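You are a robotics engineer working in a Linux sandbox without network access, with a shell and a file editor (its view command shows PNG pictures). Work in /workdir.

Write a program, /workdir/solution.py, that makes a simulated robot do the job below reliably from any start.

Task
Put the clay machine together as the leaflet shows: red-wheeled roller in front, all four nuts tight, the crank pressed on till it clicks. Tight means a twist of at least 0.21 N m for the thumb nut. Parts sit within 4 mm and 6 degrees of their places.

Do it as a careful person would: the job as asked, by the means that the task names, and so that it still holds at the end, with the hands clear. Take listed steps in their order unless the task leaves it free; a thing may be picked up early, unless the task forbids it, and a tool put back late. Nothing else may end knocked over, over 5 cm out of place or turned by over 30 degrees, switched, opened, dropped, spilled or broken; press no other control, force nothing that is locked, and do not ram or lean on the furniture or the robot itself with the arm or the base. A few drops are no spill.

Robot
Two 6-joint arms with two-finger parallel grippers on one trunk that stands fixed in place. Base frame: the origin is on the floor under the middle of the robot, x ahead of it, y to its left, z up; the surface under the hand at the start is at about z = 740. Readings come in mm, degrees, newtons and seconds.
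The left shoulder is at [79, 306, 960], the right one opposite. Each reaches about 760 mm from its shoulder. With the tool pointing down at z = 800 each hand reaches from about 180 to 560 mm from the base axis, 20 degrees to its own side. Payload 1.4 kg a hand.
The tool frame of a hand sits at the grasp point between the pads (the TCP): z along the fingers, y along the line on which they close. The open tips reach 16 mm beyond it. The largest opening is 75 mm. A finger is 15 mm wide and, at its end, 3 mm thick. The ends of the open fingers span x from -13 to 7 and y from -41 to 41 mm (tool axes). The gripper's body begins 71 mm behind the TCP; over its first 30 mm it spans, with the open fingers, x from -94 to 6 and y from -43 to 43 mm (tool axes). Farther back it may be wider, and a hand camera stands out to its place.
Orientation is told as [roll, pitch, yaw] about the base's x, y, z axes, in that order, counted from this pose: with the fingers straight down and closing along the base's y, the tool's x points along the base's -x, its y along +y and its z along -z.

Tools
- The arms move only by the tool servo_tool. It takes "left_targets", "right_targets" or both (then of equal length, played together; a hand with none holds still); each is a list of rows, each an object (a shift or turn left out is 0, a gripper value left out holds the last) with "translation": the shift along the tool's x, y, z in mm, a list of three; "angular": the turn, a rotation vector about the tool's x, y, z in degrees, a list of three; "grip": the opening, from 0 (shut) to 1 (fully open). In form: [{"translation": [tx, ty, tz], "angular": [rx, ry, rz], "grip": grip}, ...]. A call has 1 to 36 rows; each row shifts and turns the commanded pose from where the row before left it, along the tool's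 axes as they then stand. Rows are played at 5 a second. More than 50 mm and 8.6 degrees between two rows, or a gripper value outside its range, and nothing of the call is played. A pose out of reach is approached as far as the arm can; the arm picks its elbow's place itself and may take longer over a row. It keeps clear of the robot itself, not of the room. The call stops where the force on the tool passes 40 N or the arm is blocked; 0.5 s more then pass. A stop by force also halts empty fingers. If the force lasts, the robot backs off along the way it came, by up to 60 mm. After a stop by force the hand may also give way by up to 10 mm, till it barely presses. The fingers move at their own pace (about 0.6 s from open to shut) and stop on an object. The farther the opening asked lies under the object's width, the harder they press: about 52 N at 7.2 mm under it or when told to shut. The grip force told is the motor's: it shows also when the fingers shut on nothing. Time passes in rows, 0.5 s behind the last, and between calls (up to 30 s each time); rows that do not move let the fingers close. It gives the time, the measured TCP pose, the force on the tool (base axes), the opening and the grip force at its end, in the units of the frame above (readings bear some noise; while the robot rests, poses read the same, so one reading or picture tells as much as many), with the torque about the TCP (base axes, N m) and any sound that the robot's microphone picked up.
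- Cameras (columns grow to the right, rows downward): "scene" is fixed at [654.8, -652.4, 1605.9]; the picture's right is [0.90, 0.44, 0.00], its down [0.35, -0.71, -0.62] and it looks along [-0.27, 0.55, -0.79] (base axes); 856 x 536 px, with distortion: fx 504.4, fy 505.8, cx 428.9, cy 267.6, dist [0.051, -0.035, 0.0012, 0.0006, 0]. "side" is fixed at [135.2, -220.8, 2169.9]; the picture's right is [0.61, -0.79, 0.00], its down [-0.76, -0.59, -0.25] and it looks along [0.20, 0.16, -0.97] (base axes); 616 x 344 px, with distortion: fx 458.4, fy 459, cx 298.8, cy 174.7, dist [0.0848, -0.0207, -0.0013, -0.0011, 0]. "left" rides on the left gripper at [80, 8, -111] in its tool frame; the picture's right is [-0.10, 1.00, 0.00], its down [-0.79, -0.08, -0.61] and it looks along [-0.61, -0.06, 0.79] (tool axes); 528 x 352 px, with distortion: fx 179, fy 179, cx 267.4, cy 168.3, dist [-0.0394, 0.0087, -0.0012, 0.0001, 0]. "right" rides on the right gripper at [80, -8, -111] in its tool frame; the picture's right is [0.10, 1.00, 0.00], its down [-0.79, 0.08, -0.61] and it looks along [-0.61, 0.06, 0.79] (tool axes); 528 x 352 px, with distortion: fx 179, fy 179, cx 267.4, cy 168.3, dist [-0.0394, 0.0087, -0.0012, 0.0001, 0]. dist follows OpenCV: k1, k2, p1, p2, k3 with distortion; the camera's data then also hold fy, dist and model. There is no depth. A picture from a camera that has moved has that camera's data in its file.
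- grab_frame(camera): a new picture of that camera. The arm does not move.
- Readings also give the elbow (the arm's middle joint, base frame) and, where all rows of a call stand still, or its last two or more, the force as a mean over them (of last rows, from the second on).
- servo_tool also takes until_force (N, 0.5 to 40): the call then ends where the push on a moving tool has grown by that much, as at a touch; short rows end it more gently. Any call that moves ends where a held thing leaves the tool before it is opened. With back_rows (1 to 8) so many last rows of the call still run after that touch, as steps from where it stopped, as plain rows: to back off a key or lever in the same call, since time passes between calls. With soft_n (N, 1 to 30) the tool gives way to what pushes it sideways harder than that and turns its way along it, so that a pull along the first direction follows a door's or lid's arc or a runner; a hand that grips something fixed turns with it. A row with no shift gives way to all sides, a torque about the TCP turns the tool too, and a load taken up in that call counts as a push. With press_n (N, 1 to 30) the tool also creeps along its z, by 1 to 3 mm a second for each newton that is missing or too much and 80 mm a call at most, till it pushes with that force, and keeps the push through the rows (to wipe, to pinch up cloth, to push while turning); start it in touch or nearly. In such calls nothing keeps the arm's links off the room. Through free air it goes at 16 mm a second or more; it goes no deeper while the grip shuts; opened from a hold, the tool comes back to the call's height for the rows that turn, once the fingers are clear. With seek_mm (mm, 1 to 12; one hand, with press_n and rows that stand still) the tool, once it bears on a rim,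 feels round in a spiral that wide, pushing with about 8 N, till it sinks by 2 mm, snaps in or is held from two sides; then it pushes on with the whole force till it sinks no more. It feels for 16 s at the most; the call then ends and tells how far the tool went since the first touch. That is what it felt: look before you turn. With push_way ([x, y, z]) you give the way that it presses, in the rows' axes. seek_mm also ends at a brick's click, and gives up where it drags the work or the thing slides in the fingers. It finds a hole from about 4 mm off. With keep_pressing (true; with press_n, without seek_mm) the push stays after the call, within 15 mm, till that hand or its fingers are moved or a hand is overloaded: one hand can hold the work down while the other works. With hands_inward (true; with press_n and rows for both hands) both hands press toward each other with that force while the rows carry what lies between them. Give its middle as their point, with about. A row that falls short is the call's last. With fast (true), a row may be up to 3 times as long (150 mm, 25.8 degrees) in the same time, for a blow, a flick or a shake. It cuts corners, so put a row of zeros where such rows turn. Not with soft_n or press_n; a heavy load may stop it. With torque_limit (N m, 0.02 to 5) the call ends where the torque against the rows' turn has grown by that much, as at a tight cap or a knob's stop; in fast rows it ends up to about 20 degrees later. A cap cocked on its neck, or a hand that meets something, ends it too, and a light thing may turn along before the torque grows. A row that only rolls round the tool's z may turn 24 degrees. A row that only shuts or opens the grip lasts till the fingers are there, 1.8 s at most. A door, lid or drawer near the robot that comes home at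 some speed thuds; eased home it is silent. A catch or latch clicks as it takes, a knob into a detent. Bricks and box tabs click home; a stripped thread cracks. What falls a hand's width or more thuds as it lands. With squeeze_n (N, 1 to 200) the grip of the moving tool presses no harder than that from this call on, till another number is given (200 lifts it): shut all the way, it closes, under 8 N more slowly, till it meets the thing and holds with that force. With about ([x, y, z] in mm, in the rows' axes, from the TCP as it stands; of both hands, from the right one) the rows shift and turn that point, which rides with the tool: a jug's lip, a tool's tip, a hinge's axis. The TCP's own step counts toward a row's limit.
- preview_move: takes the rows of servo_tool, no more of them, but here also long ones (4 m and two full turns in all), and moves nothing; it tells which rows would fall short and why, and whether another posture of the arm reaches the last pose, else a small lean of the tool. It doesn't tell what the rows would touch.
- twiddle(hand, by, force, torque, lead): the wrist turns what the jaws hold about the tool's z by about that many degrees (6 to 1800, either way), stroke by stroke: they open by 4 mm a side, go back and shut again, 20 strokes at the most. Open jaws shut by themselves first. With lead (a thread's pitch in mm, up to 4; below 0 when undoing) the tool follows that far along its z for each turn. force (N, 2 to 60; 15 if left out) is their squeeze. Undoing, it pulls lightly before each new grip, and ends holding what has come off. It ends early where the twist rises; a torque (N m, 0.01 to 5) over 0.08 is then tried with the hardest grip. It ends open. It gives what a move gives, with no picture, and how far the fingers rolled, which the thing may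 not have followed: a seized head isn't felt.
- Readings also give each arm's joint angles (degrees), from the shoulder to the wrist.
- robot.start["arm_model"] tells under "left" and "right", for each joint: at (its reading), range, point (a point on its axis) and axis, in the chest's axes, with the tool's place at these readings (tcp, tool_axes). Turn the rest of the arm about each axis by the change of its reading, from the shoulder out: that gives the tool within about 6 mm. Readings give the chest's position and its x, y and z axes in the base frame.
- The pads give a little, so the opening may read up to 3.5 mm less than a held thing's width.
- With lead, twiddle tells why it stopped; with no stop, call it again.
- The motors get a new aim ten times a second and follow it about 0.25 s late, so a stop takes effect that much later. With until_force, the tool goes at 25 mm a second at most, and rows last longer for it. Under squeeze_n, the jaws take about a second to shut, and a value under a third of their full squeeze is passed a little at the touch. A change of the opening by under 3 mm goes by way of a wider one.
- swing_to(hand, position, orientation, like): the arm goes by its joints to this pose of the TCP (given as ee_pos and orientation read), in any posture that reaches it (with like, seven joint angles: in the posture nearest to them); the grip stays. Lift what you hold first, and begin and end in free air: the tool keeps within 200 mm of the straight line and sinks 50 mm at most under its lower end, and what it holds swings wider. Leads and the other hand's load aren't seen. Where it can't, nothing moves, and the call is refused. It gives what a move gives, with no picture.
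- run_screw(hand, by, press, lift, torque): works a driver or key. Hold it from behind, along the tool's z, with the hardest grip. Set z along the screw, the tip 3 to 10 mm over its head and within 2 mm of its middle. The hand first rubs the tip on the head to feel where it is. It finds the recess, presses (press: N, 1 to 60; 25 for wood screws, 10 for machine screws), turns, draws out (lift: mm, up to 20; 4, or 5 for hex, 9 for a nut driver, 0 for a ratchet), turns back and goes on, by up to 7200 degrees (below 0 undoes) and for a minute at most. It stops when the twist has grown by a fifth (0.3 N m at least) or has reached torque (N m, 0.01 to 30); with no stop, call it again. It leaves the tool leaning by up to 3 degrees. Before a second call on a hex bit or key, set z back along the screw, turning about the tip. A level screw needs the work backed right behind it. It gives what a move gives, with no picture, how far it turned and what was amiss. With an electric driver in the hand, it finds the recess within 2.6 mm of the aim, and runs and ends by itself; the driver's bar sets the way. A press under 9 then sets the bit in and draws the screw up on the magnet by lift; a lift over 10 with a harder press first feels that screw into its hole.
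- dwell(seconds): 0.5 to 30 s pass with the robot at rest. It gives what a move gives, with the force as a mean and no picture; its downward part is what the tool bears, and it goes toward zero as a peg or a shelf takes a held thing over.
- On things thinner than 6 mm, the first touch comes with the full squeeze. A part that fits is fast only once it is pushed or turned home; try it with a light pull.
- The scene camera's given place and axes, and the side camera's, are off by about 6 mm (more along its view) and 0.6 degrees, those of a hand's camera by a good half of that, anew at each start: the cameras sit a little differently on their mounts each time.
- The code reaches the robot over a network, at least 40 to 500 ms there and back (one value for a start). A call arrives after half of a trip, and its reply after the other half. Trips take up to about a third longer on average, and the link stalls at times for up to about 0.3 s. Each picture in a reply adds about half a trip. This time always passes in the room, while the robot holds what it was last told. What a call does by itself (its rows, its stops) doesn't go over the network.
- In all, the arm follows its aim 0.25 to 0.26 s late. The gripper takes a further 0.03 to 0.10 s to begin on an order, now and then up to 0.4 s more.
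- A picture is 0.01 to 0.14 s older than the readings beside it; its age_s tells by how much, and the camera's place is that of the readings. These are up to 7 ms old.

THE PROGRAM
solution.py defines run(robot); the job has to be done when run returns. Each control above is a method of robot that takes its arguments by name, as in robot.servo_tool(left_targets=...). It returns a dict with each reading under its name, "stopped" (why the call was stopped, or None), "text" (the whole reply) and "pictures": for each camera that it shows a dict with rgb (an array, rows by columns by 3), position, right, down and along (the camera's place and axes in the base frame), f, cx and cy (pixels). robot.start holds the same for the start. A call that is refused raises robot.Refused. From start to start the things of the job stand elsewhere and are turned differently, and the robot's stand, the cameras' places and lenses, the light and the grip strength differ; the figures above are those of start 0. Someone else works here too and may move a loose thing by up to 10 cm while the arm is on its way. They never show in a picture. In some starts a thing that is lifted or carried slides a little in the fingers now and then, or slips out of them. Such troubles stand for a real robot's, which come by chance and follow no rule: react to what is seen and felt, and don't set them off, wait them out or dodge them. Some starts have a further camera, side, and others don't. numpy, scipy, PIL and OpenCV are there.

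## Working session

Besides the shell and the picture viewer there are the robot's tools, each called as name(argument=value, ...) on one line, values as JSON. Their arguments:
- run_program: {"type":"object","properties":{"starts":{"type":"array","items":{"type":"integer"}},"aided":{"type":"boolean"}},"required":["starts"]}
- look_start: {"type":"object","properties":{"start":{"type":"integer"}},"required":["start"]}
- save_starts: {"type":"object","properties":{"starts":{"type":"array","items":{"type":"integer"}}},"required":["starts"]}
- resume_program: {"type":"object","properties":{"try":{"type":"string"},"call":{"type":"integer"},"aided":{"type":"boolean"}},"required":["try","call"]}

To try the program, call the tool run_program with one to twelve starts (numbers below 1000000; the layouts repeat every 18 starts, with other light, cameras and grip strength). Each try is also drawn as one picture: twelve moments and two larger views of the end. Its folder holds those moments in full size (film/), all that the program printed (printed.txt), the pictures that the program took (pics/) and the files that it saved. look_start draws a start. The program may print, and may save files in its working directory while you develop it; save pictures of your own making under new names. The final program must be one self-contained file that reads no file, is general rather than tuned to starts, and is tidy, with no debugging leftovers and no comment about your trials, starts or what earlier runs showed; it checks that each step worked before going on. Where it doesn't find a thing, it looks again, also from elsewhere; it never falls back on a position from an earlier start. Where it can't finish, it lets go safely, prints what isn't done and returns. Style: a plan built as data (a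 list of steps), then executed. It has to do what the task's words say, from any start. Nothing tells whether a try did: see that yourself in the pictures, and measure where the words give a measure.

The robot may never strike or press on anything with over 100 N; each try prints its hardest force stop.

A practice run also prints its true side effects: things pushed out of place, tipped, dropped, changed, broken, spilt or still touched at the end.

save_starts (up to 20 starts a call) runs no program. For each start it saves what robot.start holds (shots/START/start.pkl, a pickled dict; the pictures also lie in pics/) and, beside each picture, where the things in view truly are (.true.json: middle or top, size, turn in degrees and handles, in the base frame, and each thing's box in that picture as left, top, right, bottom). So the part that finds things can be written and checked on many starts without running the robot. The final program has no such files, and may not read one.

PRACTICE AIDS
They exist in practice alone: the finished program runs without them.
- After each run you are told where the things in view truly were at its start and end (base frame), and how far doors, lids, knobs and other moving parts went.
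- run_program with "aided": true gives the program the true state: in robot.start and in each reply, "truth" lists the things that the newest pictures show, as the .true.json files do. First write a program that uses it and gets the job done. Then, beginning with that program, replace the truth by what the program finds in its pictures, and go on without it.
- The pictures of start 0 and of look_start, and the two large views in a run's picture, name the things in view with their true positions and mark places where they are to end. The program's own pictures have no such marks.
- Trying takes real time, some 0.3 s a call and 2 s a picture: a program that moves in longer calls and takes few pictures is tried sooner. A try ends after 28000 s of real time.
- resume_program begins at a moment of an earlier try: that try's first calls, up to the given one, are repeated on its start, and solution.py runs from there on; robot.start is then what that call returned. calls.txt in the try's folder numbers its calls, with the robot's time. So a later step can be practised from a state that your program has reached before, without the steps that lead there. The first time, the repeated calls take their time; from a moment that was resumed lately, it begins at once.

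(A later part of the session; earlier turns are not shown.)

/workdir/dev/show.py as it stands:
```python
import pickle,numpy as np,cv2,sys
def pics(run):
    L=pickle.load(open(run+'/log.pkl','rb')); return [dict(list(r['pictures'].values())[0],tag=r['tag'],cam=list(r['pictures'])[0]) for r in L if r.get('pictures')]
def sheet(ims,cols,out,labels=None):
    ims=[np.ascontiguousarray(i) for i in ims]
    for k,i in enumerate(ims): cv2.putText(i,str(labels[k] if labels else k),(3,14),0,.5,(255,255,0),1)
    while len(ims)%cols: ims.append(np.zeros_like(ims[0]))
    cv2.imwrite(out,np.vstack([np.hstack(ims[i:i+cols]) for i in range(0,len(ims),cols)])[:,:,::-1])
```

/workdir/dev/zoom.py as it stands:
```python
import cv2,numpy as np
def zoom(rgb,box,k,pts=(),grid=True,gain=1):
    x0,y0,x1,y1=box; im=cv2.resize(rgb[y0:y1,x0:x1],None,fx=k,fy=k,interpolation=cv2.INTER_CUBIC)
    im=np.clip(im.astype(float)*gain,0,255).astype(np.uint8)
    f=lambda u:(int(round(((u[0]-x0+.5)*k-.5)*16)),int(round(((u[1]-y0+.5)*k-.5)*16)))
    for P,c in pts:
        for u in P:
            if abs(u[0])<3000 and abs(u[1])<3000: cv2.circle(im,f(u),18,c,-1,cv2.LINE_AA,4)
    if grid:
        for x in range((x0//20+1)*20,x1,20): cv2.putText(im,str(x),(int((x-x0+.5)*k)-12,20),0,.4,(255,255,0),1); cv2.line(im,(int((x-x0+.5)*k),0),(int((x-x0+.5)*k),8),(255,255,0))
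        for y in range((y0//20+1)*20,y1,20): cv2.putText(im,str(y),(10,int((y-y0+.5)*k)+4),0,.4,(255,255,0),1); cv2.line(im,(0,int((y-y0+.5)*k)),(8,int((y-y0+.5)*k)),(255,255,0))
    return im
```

```bash
cd /workdir && cat src/00_head.py src/10_geometry.py src/30_view.py
```

```text
import cv2
import numpy as np
from scipy.spatial.transform import Rotation

# ---------------------------------------------------------------- geometry

EX, EY, EZ = np.eye(3)


def turn(axis, degrees):
    return cv2.Rodrigues(np.radians(degrees) * np.asarray(axis, float))[0]


def rotvec(rotation):
    return Rotation.from_matrix(rotation).as_rotvec()


def pose(position=(0, 0, 0), rotation=np.eye(3)):
    result = np.eye(4)
    result[:3, :3], result[:3, 3] = rotation, position
    return result


def flat_pose(x, y, z, yaw=0.0):
    return pose((x, y, z), turn(EZ, yaw))


def inverse(a):
    return pose(-a[:3, :3].T @ a[:3, 3], a[:3, :3].T)


def carry(a, points):
    return np.asarray(points, float) @ a[:3, :3].T + a[:3, 3]


def nudge(six):
    """The pose given by a shift (mm) and a rotation vector (radians)."""
    return pose(six[:3], cv2.Rodrigues(np.asarray(six[3:], float))[0])


def as_six(a):
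    return np.r_[a[:3, 3], rotvec(a[:3, :3])]


def yaw_of(a):
    return np.degrees(np.arctan2(a[1, 0] - a[0, 1], a[0, 0] + a[1, 1]))


def tilt_of(a):
    return np.degrees(np.arccos(np.clip(a[2, 2], -1, 1)))


def wrap(degrees):
    return (degrees + 180) % 360 - 180


def unit(vectors):
    return vectors / (np.linalg.norm(vectors, axis=-1, keepdims=True) + 1e-12)


def spread(shift, angle):
    """Standard deviations of a pose, from millimetres and degrees."""
    return np.r_[np.broadcast_to(shift, 3), np.radians(np.broadcast_to(angle, 3))]


class Shape:
    """A union of convex solids, with points sampled along the edges that a picture can show."""

    SPACING = 2.5

    def __init__(self):
        self.solids, self.rods, self.samples = [], [], []

    def add_edge(self, a, b, first, second):
        count = max(1, int(np.linalg.norm(b - a) / self.SPACING + 0.37))
        for share in (np.arange(count) + 0.5) / count:
            self.samples.append((a + share * (b - a), unit(b - a), first, second))

    def prism(self, axis, low, high, outline, edges=True):
        """Extrudes a convex, counter-clockwise outline along a coordinate axis."""
        w, u, v = np.roll(np.eye(3), -axis, axis=0)
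        corners = np.array([p * u + q * v for p, q in outline])
        following = np.roll(corners, -1, axis=0)
        normals = unit(np.cross(following - corners, w))
        self.solids.append((np.vstack([normals, w, -w]), np.r_[(normals * corners).sum(1), high, -low]))
        for i in range(len(corners) if edges else 0):
            self.add_edge(corners[i] + low * w, following[i] + low * w, normals[i], -w)
            self.add_edge(corners[i] + high * w, following[i] + high * w, normals[i], w)
            if normals[i] @ normals[i - 1] < 0.9:
                self.add_edge(corners[i] + low * w, corners[i] + high * w, normals[i], normals[i - 1])
        return self

    def box(self, x, y, z):
        (x0, x1), (y0, y1) = sorted(x), sorted(y)
        return self.prism(2, z[0], z[1], [(x0, y0), (x1, y0), (x1, y1), (x0, y1)])

    def ring(self, axis, level, centre, radius, facing=0):
        """A circular edge: the rim of a rod's end (facing +1 or -1) or of a hole (0)."""
        w, u, v = np.roll(np.eye(3), -axis, axis=0)
        count = 16 if radius < 7.3 else 32
        for angle in np.arange(count) * 2 * np.pi / count:
            out = np.cos(angle) * u + np.sin(angle) * v
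            point = level * w + centre[0] * u + centre[1] * v + radius * out
            self.samples.append((point, np.cross(w, out), out * abs(facing), facing * w))
        return self

    def rod(self, axis, low, high, centre, radius):
        w, u, v = np.roll(np.eye(3), -axis, axis=0)
        angles = np.arange(12) * np.pi / 6
        self.prism(axis, low, high, np.c_[np.cos(angles), np.sin(angles)] * radius + centre, edges=False)
        middle = centre[0] * u + centre[1] * v
        self.rods.append((middle + low * w, middle + high * w, radius))
        return self.ring(axis, low, centre, radius, -1).ring(axis, high, centre, radius, 1)

    def contains(self, points, margin=0.0):
        inside = np.zeros(len(points), bool)
        for normals, offsets in self.solids:
            inside |= (points @ normals.T <= offsets + margin).all(1)
        return inside

    def finish(self):
        """Drops the edges that lie buried or flat where two solids meet."""
        points, tangents, first, second = map(np.array, zip(*self.samples))
        filled = sum(self.contains(points + 0.7 * (i * first + j * second)).astype(int)
                     for i in (-1, 1) for j in (-1, 1))
        self.kept = (filled % 2 == 1) | ~first.any(1)
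        self.points, self.tangents = points[self.kept], tangents[self.kept]
        return self

    def hides(self, eye, points, margin=-0.25):
        """Tells for each point whether this shape lies between it and the eye."""
        hidden = np.zeros(len(points), bool)
        for normals, offsets in self.solids:
            gap = offsets + margin - normals @ eye
            rate = (points - eye) @ normals.T + 1e-9
            share = gap / rate
            enter = np.where(rate < 0, share, 0).max(1)
            leave = np.where(rate > 0, share, 1).min(1)
            hidden |= np.maximum(enter, 0) < np.minimum(leave, 1)
        return hidden

    def contours(self, eye):
        """All edge points and their directions, with the rods' outlines as the eye sees them."""
        points, tangents = [self.points], [self.tangents]
        for a, b, radius in self.rods:
            along = unit(b - a)
            toward = eye - a - along * ((eye - a) @ along)
            lean = min(radius / (np.linalg.norm(toward) + 1e-9), 1)
            count = max(1, int(np.linalg.norm(b - a) / self.SPACING + 0.37))
            line = a + np.outer((np.arange(count) + 0.5) / count, b - a)
            for side in (-1, 1):
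                out = lean * unit(toward) + side * np.sqrt(1 - lean ** 2) * np.cross(along, unit(toward))
                points.append(line + radius * out)
                tangents.append(np.tile(along, (count, 1)))
        return np.vstack(points), np.vstack(tangents)
# ---------------------------------------------------------------- pictures and edge fitting

class View:
    """One picture with its lens, prepared for measuring edges."""

    def __init__(self, picture):
        self.rgb = picture["rgb"]
        self.size = np.array(self.rgb.shape[1::-1])
        self.focal = np.array([picture["f"], picture.get("fy", picture["f"])])
        self.centre = np.array([picture["cx"], picture["cy"]])
        self.lens = np.array(picture.get("dist", np.zeros(5)), float)
        axes = np.array([picture["right"], picture["down"], picture["along"]], float).T
        self.camera = pose(picture["position"], Rotation.from_matrix(axes).as_matrix())
        smooth = cv2.GaussianBlur(self.rgb.astype(np.float32), (0, 0), 0.6)
        mixing = np.array([[0.33, 0.34, 0.33], [0.7, -0.7, 0], [0.35, 0.35, -0.7]], np.float32)
        self.channels = smooth @ mixing.T
        self.brightness = cv2.GaussianBlur(self.channels[..., 0], (0, 0), 3)
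        self.free = np.ones(self.rgb.shape[:2], np.uint8)
        self.maps = {}

    def project(self, points):
        """Pixels of points that are given in the camera's axes."""
        x, y = np.moveaxis(np.clip(points[..., :2] / np.maximum(points[..., 2:], 1), -2.2, 2.2), -1, 0)
        k1, k2, p1, p2 = self.lens[:4]
        r2 = x * x + y * y
        near = np.minimum(r2, 4.0 if self.focal[0] < 250 else 1.3)
        radial = 1 + k1 * near + k2 * near * near
        bent = np.stack([x * radial + 2 * p1 * x * y + p2 * (r2 + 2 * x * x),
                         y * radial + p1 * (r2 + 2 * y * y) + 2 * p2 * x * y], -1)
        return bent * self.focal + self.centre

    def rays(self, pixels):
        """Directions, in the camera's axes, of the given pixels."""
        matrix = np.array([[self.focal[0], 0, self.centre[0]], [0, self.focal[1], self.centre[1]], [0, 0, 1]])
        flat = cv2.undistortPoints(np.array(pixels, float).reshape(-1, 1, 2), matrix, self.lens).reshape(-1, 2)
        return np.c_[flat, np.ones(len(flat))]

    def sample(self, image, pixels, how=cv2.INTER_LINEAR):
        grid = np.asarray(pixels, np.float32).reshape(len(pixels), -1, 2)
        values = cv2.remap(image, grid[..., 0], grid[..., 1], how, borderMode=cv2.BORDER_REPLICATE)
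        return values.reshape(np.shape(pixels)[:-1] + image.shape[2:])

    def shows(self, points):
        pixels = self.project(points)
        inside = (points[:, 2] > 15) & (pixels > 2).all(1) & (pixels < self.size - 3).all(1)
        return inside & (self.sample(self.free, pixels, cv2.INTER_NEAREST) > 0)

    def visible_edges(self, shape, place, others=()):
        """Edge points and directions of a shape at a place (camera axes) that nothing covers."""
        eye = inverse(place)[:3, 3]
        points, tangents = shape.contours(eye)
        seen = carry(place, points)
        keep = self.shows(seen) & ~shape.hides(eye, points)
        for other, other_place in others:
            back = inverse(other_place)
            keep[keep] = ~other.hides(back[:3, 3], carry(back, seen[keep]), 0.3)
        return points[keep], tangents[keep]

    def normals(self, seen, directions):
        along = unit(self.project(seen + 0.2 * directions) - self.project(seen))
        return np.c_[-along[:, 1], along[:, 0]]

    def edge_peaks(self, pixels, normals, reach):
        """Offsets and strengths of the edges met along each normal, up to reach pixels away."""
        steps = np.arange(-reach - 1, reach + 1.01, 0.5)
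        line = pixels[:, None] + steps[None, :, None] * normals[:, None]
        along = (normals[:, ::-1] * [1, -1])[:, None]
        profile = sum(self.sample(self.channels, line + k * along, cv2.INTER_CUBIC) for k in (-1.2, 0, 1.2)) / 3
        slope = np.linalg.norm(profile[:, 2:] - profile[:, :-2], axis=2)
        before, here, after = slope[:, :-2], slope[:, 1:-1], slope[:, 2:]
        offsets = steps[2:-2] + 0.25 * (after - before) / np.maximum(2 * here - before - after, 1e-6)
        contrast = here / (self.sample(self.brightness, line[:, 2:-2]) + 25)
        peak = (here > before) & (here >= after) & (contrast > 0.014)
        return np.where(peak, offsets, 0), np.where(peak, contrast / (contrast + 0.04), 0)

    def edge_maps(self, blur):
        """For eight directions, how near each pixel lies to an edge that runs that way."""
        if blur not in self.maps:
            gx, gy = (cv2.Sobel(self.channels, cv2.CV_32F, *order, scale=0.125) for order in ((1, 0), (0, 1)))
            xx, xy, yy = (gx * gx).sum(2), (gx * gy).sum(2), (gy * gy).sum(2)
            angle, slope = 0.5 * np.arctan2(2 * xy, xx - yy), np.sqrt(xx + yy)
            rows, columns = np.indices(slope.shape, np.float32)
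            ahead, behind = (cv2.remap(slope, columns + k * np.cos(angle), rows + k * np.sin(angle), cv2.INTER_LINEAR)
                             for k in (1, -1))
            contrast = np.maximum(slope / (self.brightness + 25) - 0.012, 0)
            strength = contrast / (contrast + 0.03) * (slope >= np.maximum(ahead, behind))
            layers = [cv2.GaussianBlur(strength * np.cos(angle - k * np.pi / 8) ** 16, (0, 0), blur) for k in range(8)]
            layers = np.minimum(np.array(layers) * 2.5 * blur, 1)
            self.maps[blur] = (layers - 0.6 * layers.mean(0)) * self.free
        return self.maps[blur]

    def edge_score(self, pixels, normals, blur):
        """The mean support that sets of edge pixels (last but one axis) find in the picture."""
        ways = np.rint(np.arctan2(normals[..., 1], normals[..., 0]) * 8 / np.pi).astype(int) % 8
        spots = np.rint(pixels).astype(int)
        inside = ((spots >= 0) & (spots < self.size)).all(-1)
        spots = np.clip(spots, 0, self.size - 1)
        return (self.edge_maps(blur)[ways, spots[..., 1], spots[..., 0]] * inside).mean(-1)


class Fit:
    """A shape's place in the camera's axes, with its covariance and how well the edges agree."""

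    def __init__(self, place, covariance=np.eye(6) * 1e6, score=0.0, count=0):
        self.place, self.covariance, self.score, self.count = place, covariance, score, count


def match_edges(view, points, tangents, place, reach):
    """Measures the picture's edges near the given ones, and how these move with the pose."""
    seen = carry(place, points)
    pixels = view.project(seen)
    normals = view.normals(seen, tangents @ place[:3, :3].T)
    slope = np.stack([((view.project(seen + 0.1 * axis) - pixels) * normals).sum(1) for axis in place[:3, :3].T], 1)
    jacobian = 10 * np.c_[slope, np.cross(points, slope)]
    return (jacobian, *view.edge_peaks(pixels, normals, reach))


def best_peaks(offsets, strengths, predicted, width):
    misses = offsets - predicted[:, None]
    weights = strengths / (1 + (misses / width) ** 2) ** 2
    rows, pick = np.arange(len(offsets)), weights.argmax(1)
    return offsets[rows, pick], weights[rows, pick]


def fit_shape(view, shape, guess, sigma, others=(), start=None, widths=(3.0, 1.8, 1.0, 0.7)):
    """Moves a shape from its guessed place until its edges lie on the picture's.

    sigma is how far the guess may be off: six deviations in the shape's axes, or a covariance.
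    """
    prior = np.linalg.inv(np.diag(sigma ** 2) if np.ndim(sigma) == 1 else sigma)
    place = guess if start is None else start
    for width in widths:
        points, tangents = view.visible_edges(shape, place, others)
        if len(points) < 12:
            return Fit(guess)
        jacobian, offsets, strengths = match_edges(view, points, tangents, place, np.ceil(2 * width + 1))
        drift, step = as_six(inverse(guess) @ place), np.zeros(6)
        trust = 1 / (0.6 + 0.5 * width) ** 2
        for _ in range(6):
            found, weights = best_peaks(offsets, strengths, jacobian @ step, width)
            information = trust * (jacobian.T * weights) @ jacobian + prior
            step = np.linalg.solve(information, trust * jacobian.T @ (weights * found) - prior @ drift)
        place = place @ nudge(step)
    score = best_peaks(offsets, strengths, jacobian @ step, 1.2)[1].mean()
    return Fit(place, np.linalg.inv(information), score, len(points))


def thin_out(count, most):
    return np.linspace(0, count - 1, min(count, most)).astype(int)


def sweep(view, shape, guess, reach, roll, others=(), keep=4):
    """The most promising places that turning the camera by up to reach and roll degrees gives a shape."""
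    points, tangents = view.visible_edges(shape, guess, others)
    if len(points) < 12:
        return []
    some = thin_out(len(points), 90)
    seen, directions = carry(guess, points[some]), tangents[some] @ guess[:3, :3].T
    sight = unit(seen.mean(0))
    across = unit(np.cross(sight, EY))
    pitch = np.degrees(2.2 / view.focal[0])
    pans = np.arange(-np.ceil(reach / pitch), np.ceil(reach / pitch) + 1) * pitch
    rolls = np.arange(-np.ceil(roll / 3), np.ceil(roll / 3) + 1) * 3
    grid = np.stack(np.meshgrid(pans, pans, rolls), -1).reshape(-1, 3)
    turns = Rotation.from_rotvec(grid @ [across, np.cross(sight, across), sight], degrees=True).as_matrix()
    scores = view.edge_score(view.project(seen @ turns.transpose(0, 2, 1)), view.normals(seen, directions), 2.0)
    places = []
    while len(places) < keep and scores.max() > 0:
        best = scores.argmax()
        places.append(pose(rotation=turns[best]) @ guess)
        scores[np.linalg.norm((grid - grid[best]) / [pitch, pitch, 4], axis=1) < 2.1] = 0
    return places
```

```bash
cd /workdir && cat dev/env.py dev/shapes0.py dev/base.py
```

```text
import sys,glob,pickle,json,os,time
sys.path.insert(0,'/workdir/dev')
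for _f in sorted(glob.glob('/workdir/src/*.py')): exec(compile(open(_f).read(),_f,'exec'))
from show import pics,sheet
from zoom import zoom
np.set_printoptions(precision=2,suppress=True,linewidth=200)
def overlay(v,items,box=None,k=3,gain=1.2,size=None):
    pts=[];cols=[(255,0,255),(255,255,0),(0,255,0),(0,255,255),(255,80,0)]
    for i,(s,T) in enumerate(items):
        P,_=v.visible_edges(s,T,[o for j,o in enumerate(items) if j!=i]); 
        if len(P): pts.append((v.project(carry(T,P)),cols[i%5]))
    if box is None:
        A=np.vstack([p for p,_ in pts]) if pts else np.array([[264,100.]]); c=(A.min(0)+A.max(0))/2; w,h=size or (np.ptp(A,axis=0)+30).astype(int)
        x0=int(np.clip(c[0]-w/2,0,v.size[0]-w));y0=int(np.clip(c[1]-h/2,0,v.size[1]-h)); box=(x0,y0,x0+w,y0+h)
    return zoom(v.rgb,box,k,pts,grid=False,gain=gain)
def bundle(build,p,free,views,places,sig,widths=(2,1.5,1,1,.7,.7),verbose=True):
    p=dict(p); places=list(places); n=len(free); G=list(places)
    for w in widths:
        s=build(p); alt=[]
        for k in free:
            a=build({**p,k:p[k]+1e-6}); a.points=np.array([x[0] for x in a.samples])[s.kept]; a.tangents=s.tangents; alt.append(a)
        data=[]
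        for v,T in zip(views,places):
            eye=inverse(T)[:3,3]; P,D=s.contours(eye); keep=v.shows(carry(T,P))&~s.hides(eye,P)
            J,o,st=match_edges(v,P[keep],D[keep],T,np.ceil(2*w+1))
            Js=np.stack([((a.contours(eye)[0]-P)[keep]*J[:,:3]).sum(1)*1e6 for a in alt],1); data.append((Js,J,o,st))
        x=np.zeros(n+6*len(views))
        for it in range(6):
            H=np.diag(np.r_[np.ones(n)*.05,np.tile(1/sig**2,len(views))]); b=-H@np.r_[np.zeros(n),np.concatenate([as_six(inverse(g)@T) for g,T in zip(G,places)])]; sc=[]
            for i,(Js,J,o,st) in enumerate(data):
                ix=np.r_[np.arange(n),n+6*i+np.arange(6)]; A=np.c_[Js,J]; f,wt=best_peaks(o,st,A@x[ix],w)
                H[np.ix_(ix,ix)]+=(A.T*wt)@A; b[ix]+=A.T@(wt*f); sc.append(wt.mean())
            x=np.linalg.solve(H,b)
        for k,d in zip(free,x): p[k]+=d
        places=[T@nudge(x[n+6*i:n+6*i+6]) for i,T in enumerate(places)]
    if verbose: print({k:(round(float(p[k]),2),round(float(e),2)) for k,e in zip(free,np.sqrt(np.diag(np.linalg.inv(H))))},np.array(sc))
    return p,places
FP=dict(sx=38,sy=77,pl=130,pr=90,pw=56,pt=6,wt=8,ww=48,wh=58,sr=4,st=128,rx=29.5,rw=3,rh=9,cx=35,cy=121,ch=9)
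def frame_shape(p):
    s=Shape().box((-p['pw'],p['pw']),(-p['pr'],p['pl']),(0,p['pt']))
    for j in(-1,1):
        s.box((-p['ww'],p['ww']),(j*p['sy']-p['wt'],j*p['sy']+p['wt']),(p['pt'],p['wh']))
        for i in(-1,1): s.rod(2,p['wh'],p['st'],(i*p['sx'],j*p['sy']),p['sr'])
        s.box((j*p['rx'],j*(p['rx']+p['rw'])),(-p['sy']+p['wt'],p['sy']-p['wt']),(p['pt'],p['rh']))
        s.box((j*p['cx'],j*(p['cx']+p['rw'])),(p['sy']+p['wt'],p['cy']+p['rw']),(p['pt'],p['ch']))
    s.box((-p['cx'],p['cx']),(p['cy'],p['cy']+p['rw']),(p['pt'],p['ch']))
    return s.finish()
def crude_mask(v):
    if v.focal[0]<250:
        m=np.zeros_like(v.free); m[120:]=(v.channels[120:,:,0]<62)&(np.abs(v.channels[120:,:,1])<7); m[230:,100:420]=1
        m=cv2.morphologyEx(m,cv2.MORPH_OPEN,np.ones((3,3),np.uint8)); v.free=1-cv2.dilate(m,np.ones((7,7),np.uint8))
    return v
def block_shape(p):
    s=Shape().box((-47,47),(-p['w'],p['w']),(0,p['floor']))
    a,b,c,h=p['slot'],p['mouth'],p['knee'],p['h']; m=p['m']
    def prof(o):
        o=[(z,x) for x,z in o]; A=sum(o[i-1][0]*o[i][1]-o[i][0]*o[i-1][1] for i in range(len(o))); s.prism(1,-p['w'],p['w'],o if A>0 else o[::-1])
    for j in(-1,1):
        prof([(j*(m+a),p['floor']),(j*47,p['floor']),(j*47,h),(j*(m+b),h),(j*(m+a),c)]); s.ring(2,h,(j*p['sx'],0),p['hole'])
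    prof([(-m+a,p['floor']),(m-a,p['floor']),(m-a,c),(m-b,h),(-m+b,h),(-m+a,c)])
    return s.finish()
BP=dict(w=9,floor=10,slot=4.6,mouth=7.5,knee=21,h=28,m=14,sx=38,hole=5)
def keeper_shape(p):
    s=Shape().box((-47,47),(-p['w'],p['w']),(0,p['h']))
    for j in(-1,1): s.box((j*p['m']-p['t'],j*p['m']+p['t']),(-p['tw'],p['tw']),(p['h']-23,0)).ring(2,p['h'],(j*38,0),p['hole'])
    return s.finish()
KP=dict(w=9,h=12,m=14,t=3.5,tw=8,hole=5)
def bar_shape(p):
    s=Shape().box((-p['w'],p['w']),(-86,86),(0,p['h']))
    for j in(-1,1): s.ring(2,p['h'],(0,j*p['sy']),p['hole'])
    return s.finish()
TP=dict(w=9,h=12,sy=77,hole=5)
def nut_shape(p): return Shape().rod(2,0,p['h'],(0,0),p['r']).ring(2,p['h'],(0,0),p['hole']).finish()
NP=dict(h=16,r=13.8,hole=4.3)
def roller_shape(p):
    s=Shape().rod(1,-p['b'],p['b'],(0,0),13).rod(1,p['b'],p['w0'],(0,0),p['r']).rod(1,p['w0'],p['w1'],(0,0),p['wr']).rod(1,-p['e'],-p['b'],(0,0),p['r'])
    if 'c0' in p: s.rod(1,-p['c1'],-p['c0'],(0,0),p['cr'])
    return s.finish()
DP=dict(b=64,r=4,w0=90,w1=104,wr=12.5,e=108,c0=87,c1=91,cr=6.5); IP=dict(b=64,r=4,w0=90,w1=104,wr=12.5,e=87)
def pan_shape(p):
    a,b,t=p['a'],p['b'],1.2
    s=Shape().box((-a+t,a-t),(-b+t,b-t),(0,t))
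    for j in(-1,1): s.box((j*a,j*(a-t)),(-b+5,b-5),(0,p['h'])).box((-a+5,a-5),(j*b,j*(b-t)),(0,p['h']))
    return s.finish()
PP=dict(a=27.5,b=62.5,h=20)
def cover_shape(p):
    t=3;a,b,h=p['a'],p['b'],p['h']
    s=Shape().box((-a,a),(-b,b),(h-t,h)).box((-a,a),(b-t,b),(0,h-t)).box((-p['ka'],p['ka']),(p['ky']-p['kb'],p['ky']+p['kb']),(h,103))
    for j in(-1,1): s.box((j*a,j*(a-t)),(-b,b-t),(0,h-t))
    return s.finish()
CP=dict(a=33,b=16.5,h=88,ka=6,kb=10,ky=0)
def crank_shape(p):
    s=Shape().rod(1,-p['hl'],0,(0,0),p['hr']).rod(1,-58,-p['a1'],(0,p['arm']),p['gr'])
    s.box((0,p['arm']+p['tip']),(-p['a1'],-p['a0']),(-p['aw'],p['aw'])).ring(1,0,(0,0),p['hole'])
    return s.finish()
RP=dict(hl=28,hr=10.5,a1=29,a0=23,arm=50,gr=9.5,aw=7,tip=4,hole=4.5)
import numpy as np, cv2, pickle, time
from scipy.spatial.transform import Rotation as Rot
R0=np.diag([-1.,1,-1])
def rpy(r,p,y): return Rot.from_euler('xyz',[r,p,y],degrees=True).as_matrix()@R0
def pose(rep,h): return np.array(rep[h+'_ee_pos'],float), rpy(*rep[h+'_orientation'])
def rows_between(p0,R0_,p1,R1,step=40,turn=8,n=None):
    w=Rot.from_matrix(R0_.T@R1).as_rotvec()
    if n is None: n=max(1,int(np.ceil(max(np.linalg.norm(p1-p0)/step,np.degrees(np.linalg.norm(w))/turn))))
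    rows=[]
    for i in range(n):
        Ri=R0_@Rot.from_rotvec(w*i/n).as_matrix()
        rows.append({'translation':list(map(float,Ri.T@(p1-p0)/n)),'angular':list(map(float,np.degrees(w)/n))})
    return rows
class Dev:
    def __init__(s,robot):
        s.r=robot; s.last=robot.start; s.log=[]
        s.cmd={h:pose(robot.start,h) for h in('left','right')}
    def rec(s,tag,rep):
        d={k:v for k,v in rep.items()}; d['tag']=tag; d['cmd']=dict(s.cmd); s.log.append(d)
        if 'left_ee_pos' in rep: s.last=rep
        return rep
    def move(s,h,p,R,grip=None,tag='',step=40,turn=8,still=0,**kw):
        p=np.array(p,float)
        rows=rows_between(*s.cmd[h],p,R,step,turn)+[{} for _ in range(still)]
        if grip is not None: rows[0]['grip']=grip
        s.cmd[h]=(p,R)
        while rows:
            rep=s.rec(tag,s.r.servo_tool(**{h+'_targets':rows[:36]},**kw)); rows=rows[36:]
        q,Q=pose(rep,h)
        print(tag,'t',rep['time_s'],'err',np.round(q-p,1),np.round(Rot.from_matrix(Q@R.T).as_rotvec(degrees=True),1),'F',rep[h+'_contact_force'],'w',rep[h+'_width'],rep['stopped'],list(rep.get('pictures',{})))
        return rep
    def grab(s,c,tag=''): return s.rec(tag,s.r.grab_frame(camera=c))
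    def save(s): pickle.dump(s.log,open('log.pkl','wb'))
class Arm:
    def __init__(s,start,h):
        m=start['arm_model'][h]; k=[0,1,3,4,5,6]; s.k=k
        s.at=np.array(m['at'])[k]; s.rng=np.array(m['range'])[k]; s.pt=np.array(m['point'])[k]; s.ax=np.array(m['axis'],float)[k]
        s.ax/=np.linalg.norm(s.ax,axis=1)[:,None]
        s.tcp=np.array(m['tcp']); s.R=Rot.from_matrix(np.array(m['tool_axes']).T).as_matrix()
        s.c=np.array(start['chest position']); s.C=np.array(start['chest axes']).T
    def fk(s,q,jac=False):
        R=s.C.copy(); t=s.c.copy(); A=[];P=[]
        for a,p,d in zip(s.ax,s.pt,np.radians(np.array(q)-s.at)):
            A.append(R@a);P.append(R@p+t)
            Q=cv2.Rodrigues(a*d)[0]; t=t+R@(p-Q@p); R=R@Q
        p=R@s.tcp+t
        if not jac: return p,R@s.R
        A=np.array(A);P=np.array(P)
        return p,R@s.R,np.vstack([np.cross(A,p-P).T,A.T])
    def ik(s,p,R,q0,margin=2):
        q=np.array(q0,float)
        for i in range(60):
            a,B,J=s.fk(q,True); e=np.r_[p-a,200*cv2.Rodrigues(R@B.T)[0].ravel()]; J=J*np.array([1,1,1,200,200,200])[:,None]
            if np.linalg.norm(e)<0.05: break
            dq=np.degrees(np.linalg.solve(J.T@J+30*np.eye(6),J.T@e)); dq*=min(1,20/np.abs(dq).max())
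            q=np.clip(q+dq,s.rng[:,0]+margin,s.rng[:,1]-margin)
        return q,np.linalg.norm(e)
def joints(rep,h): return np.array(rep[h+'_joint angles'])[[0,1,3,4,5,6]]
def jmove(d,h,p,R,tag='',grip=None,still=1,**kw):
    if not hasattr(d,'arm'): d.arm={k:Arm(d.r.start,k) for k in('left','right')}
    A=d.arm[h]; q0,_=A.ik(*d.cmd[h],joints(d.last,h)); q1,e=A.ik(np.array(p,float),R,q0,margin=4)
    if e>2: print('unreachable',tag,e)
    p1,R1=A.fk(q1); p0,R0_=d.cmd[h]
    n=int(np.ceil(max(np.abs(q1-q0).max()/5,np.linalg.norm(p1-p0)/30,np.degrees(np.linalg.norm(cv2.Rodrigues(R0_.T@R1)[0]))/6,1)))
    rows=[];a=(p0,R0_)
    for i in range(1,n+1):
        b=A.fk(q0+(q1-q0)*i/n); rows+=rows_between(*a,*b,step=48,turn=8.4); a=b
    rows+=[{} for _ in range(still)]
    if grip is not None: rows[0]['grip']=grip
    d.cmd[h]=a
    while rows:
        rep=d.rec(tag,d.r.servo_tool(**{h+'_targets':rows[:36]},**kw)); rows=rows[36:]
    ex=[l for l in rep['text'].split('\n') if not l.startswith(('left_','right_','time','chest')) and 'joints allow' not in l]
    if ex or rep['stopped']: print(tag,rep['time_s'],np.round(q1-joints(rep,h),1),rep['stopped'],ex)
    return rep
def look(d,h,P,dist,yaw,pitch=0,roll=0,off=18,tag=''):
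    R=Rot.from_euler('z',yaw,degrees=True).as_matrix()@rpy(roll,pitch,0)
    cam=np.array(P,float)-dist*(R@np.array([-np.sin(np.radians(off)),0,np.cos(np.radians(off))])); p=cam-R@np.array([80,0,-111])
    if not hasattr(d,'arm'): d.arm={k:Arm(d.r.start,k) for k in('left','right')}
    q,e=d.arm[h].ik(p,R,joints(d.last,h),margin=4)
    if e>2: print('skip',tag,p.round(),e); return
    jmove(d,h,p,R,tag); return d.grab(h,tag)
```

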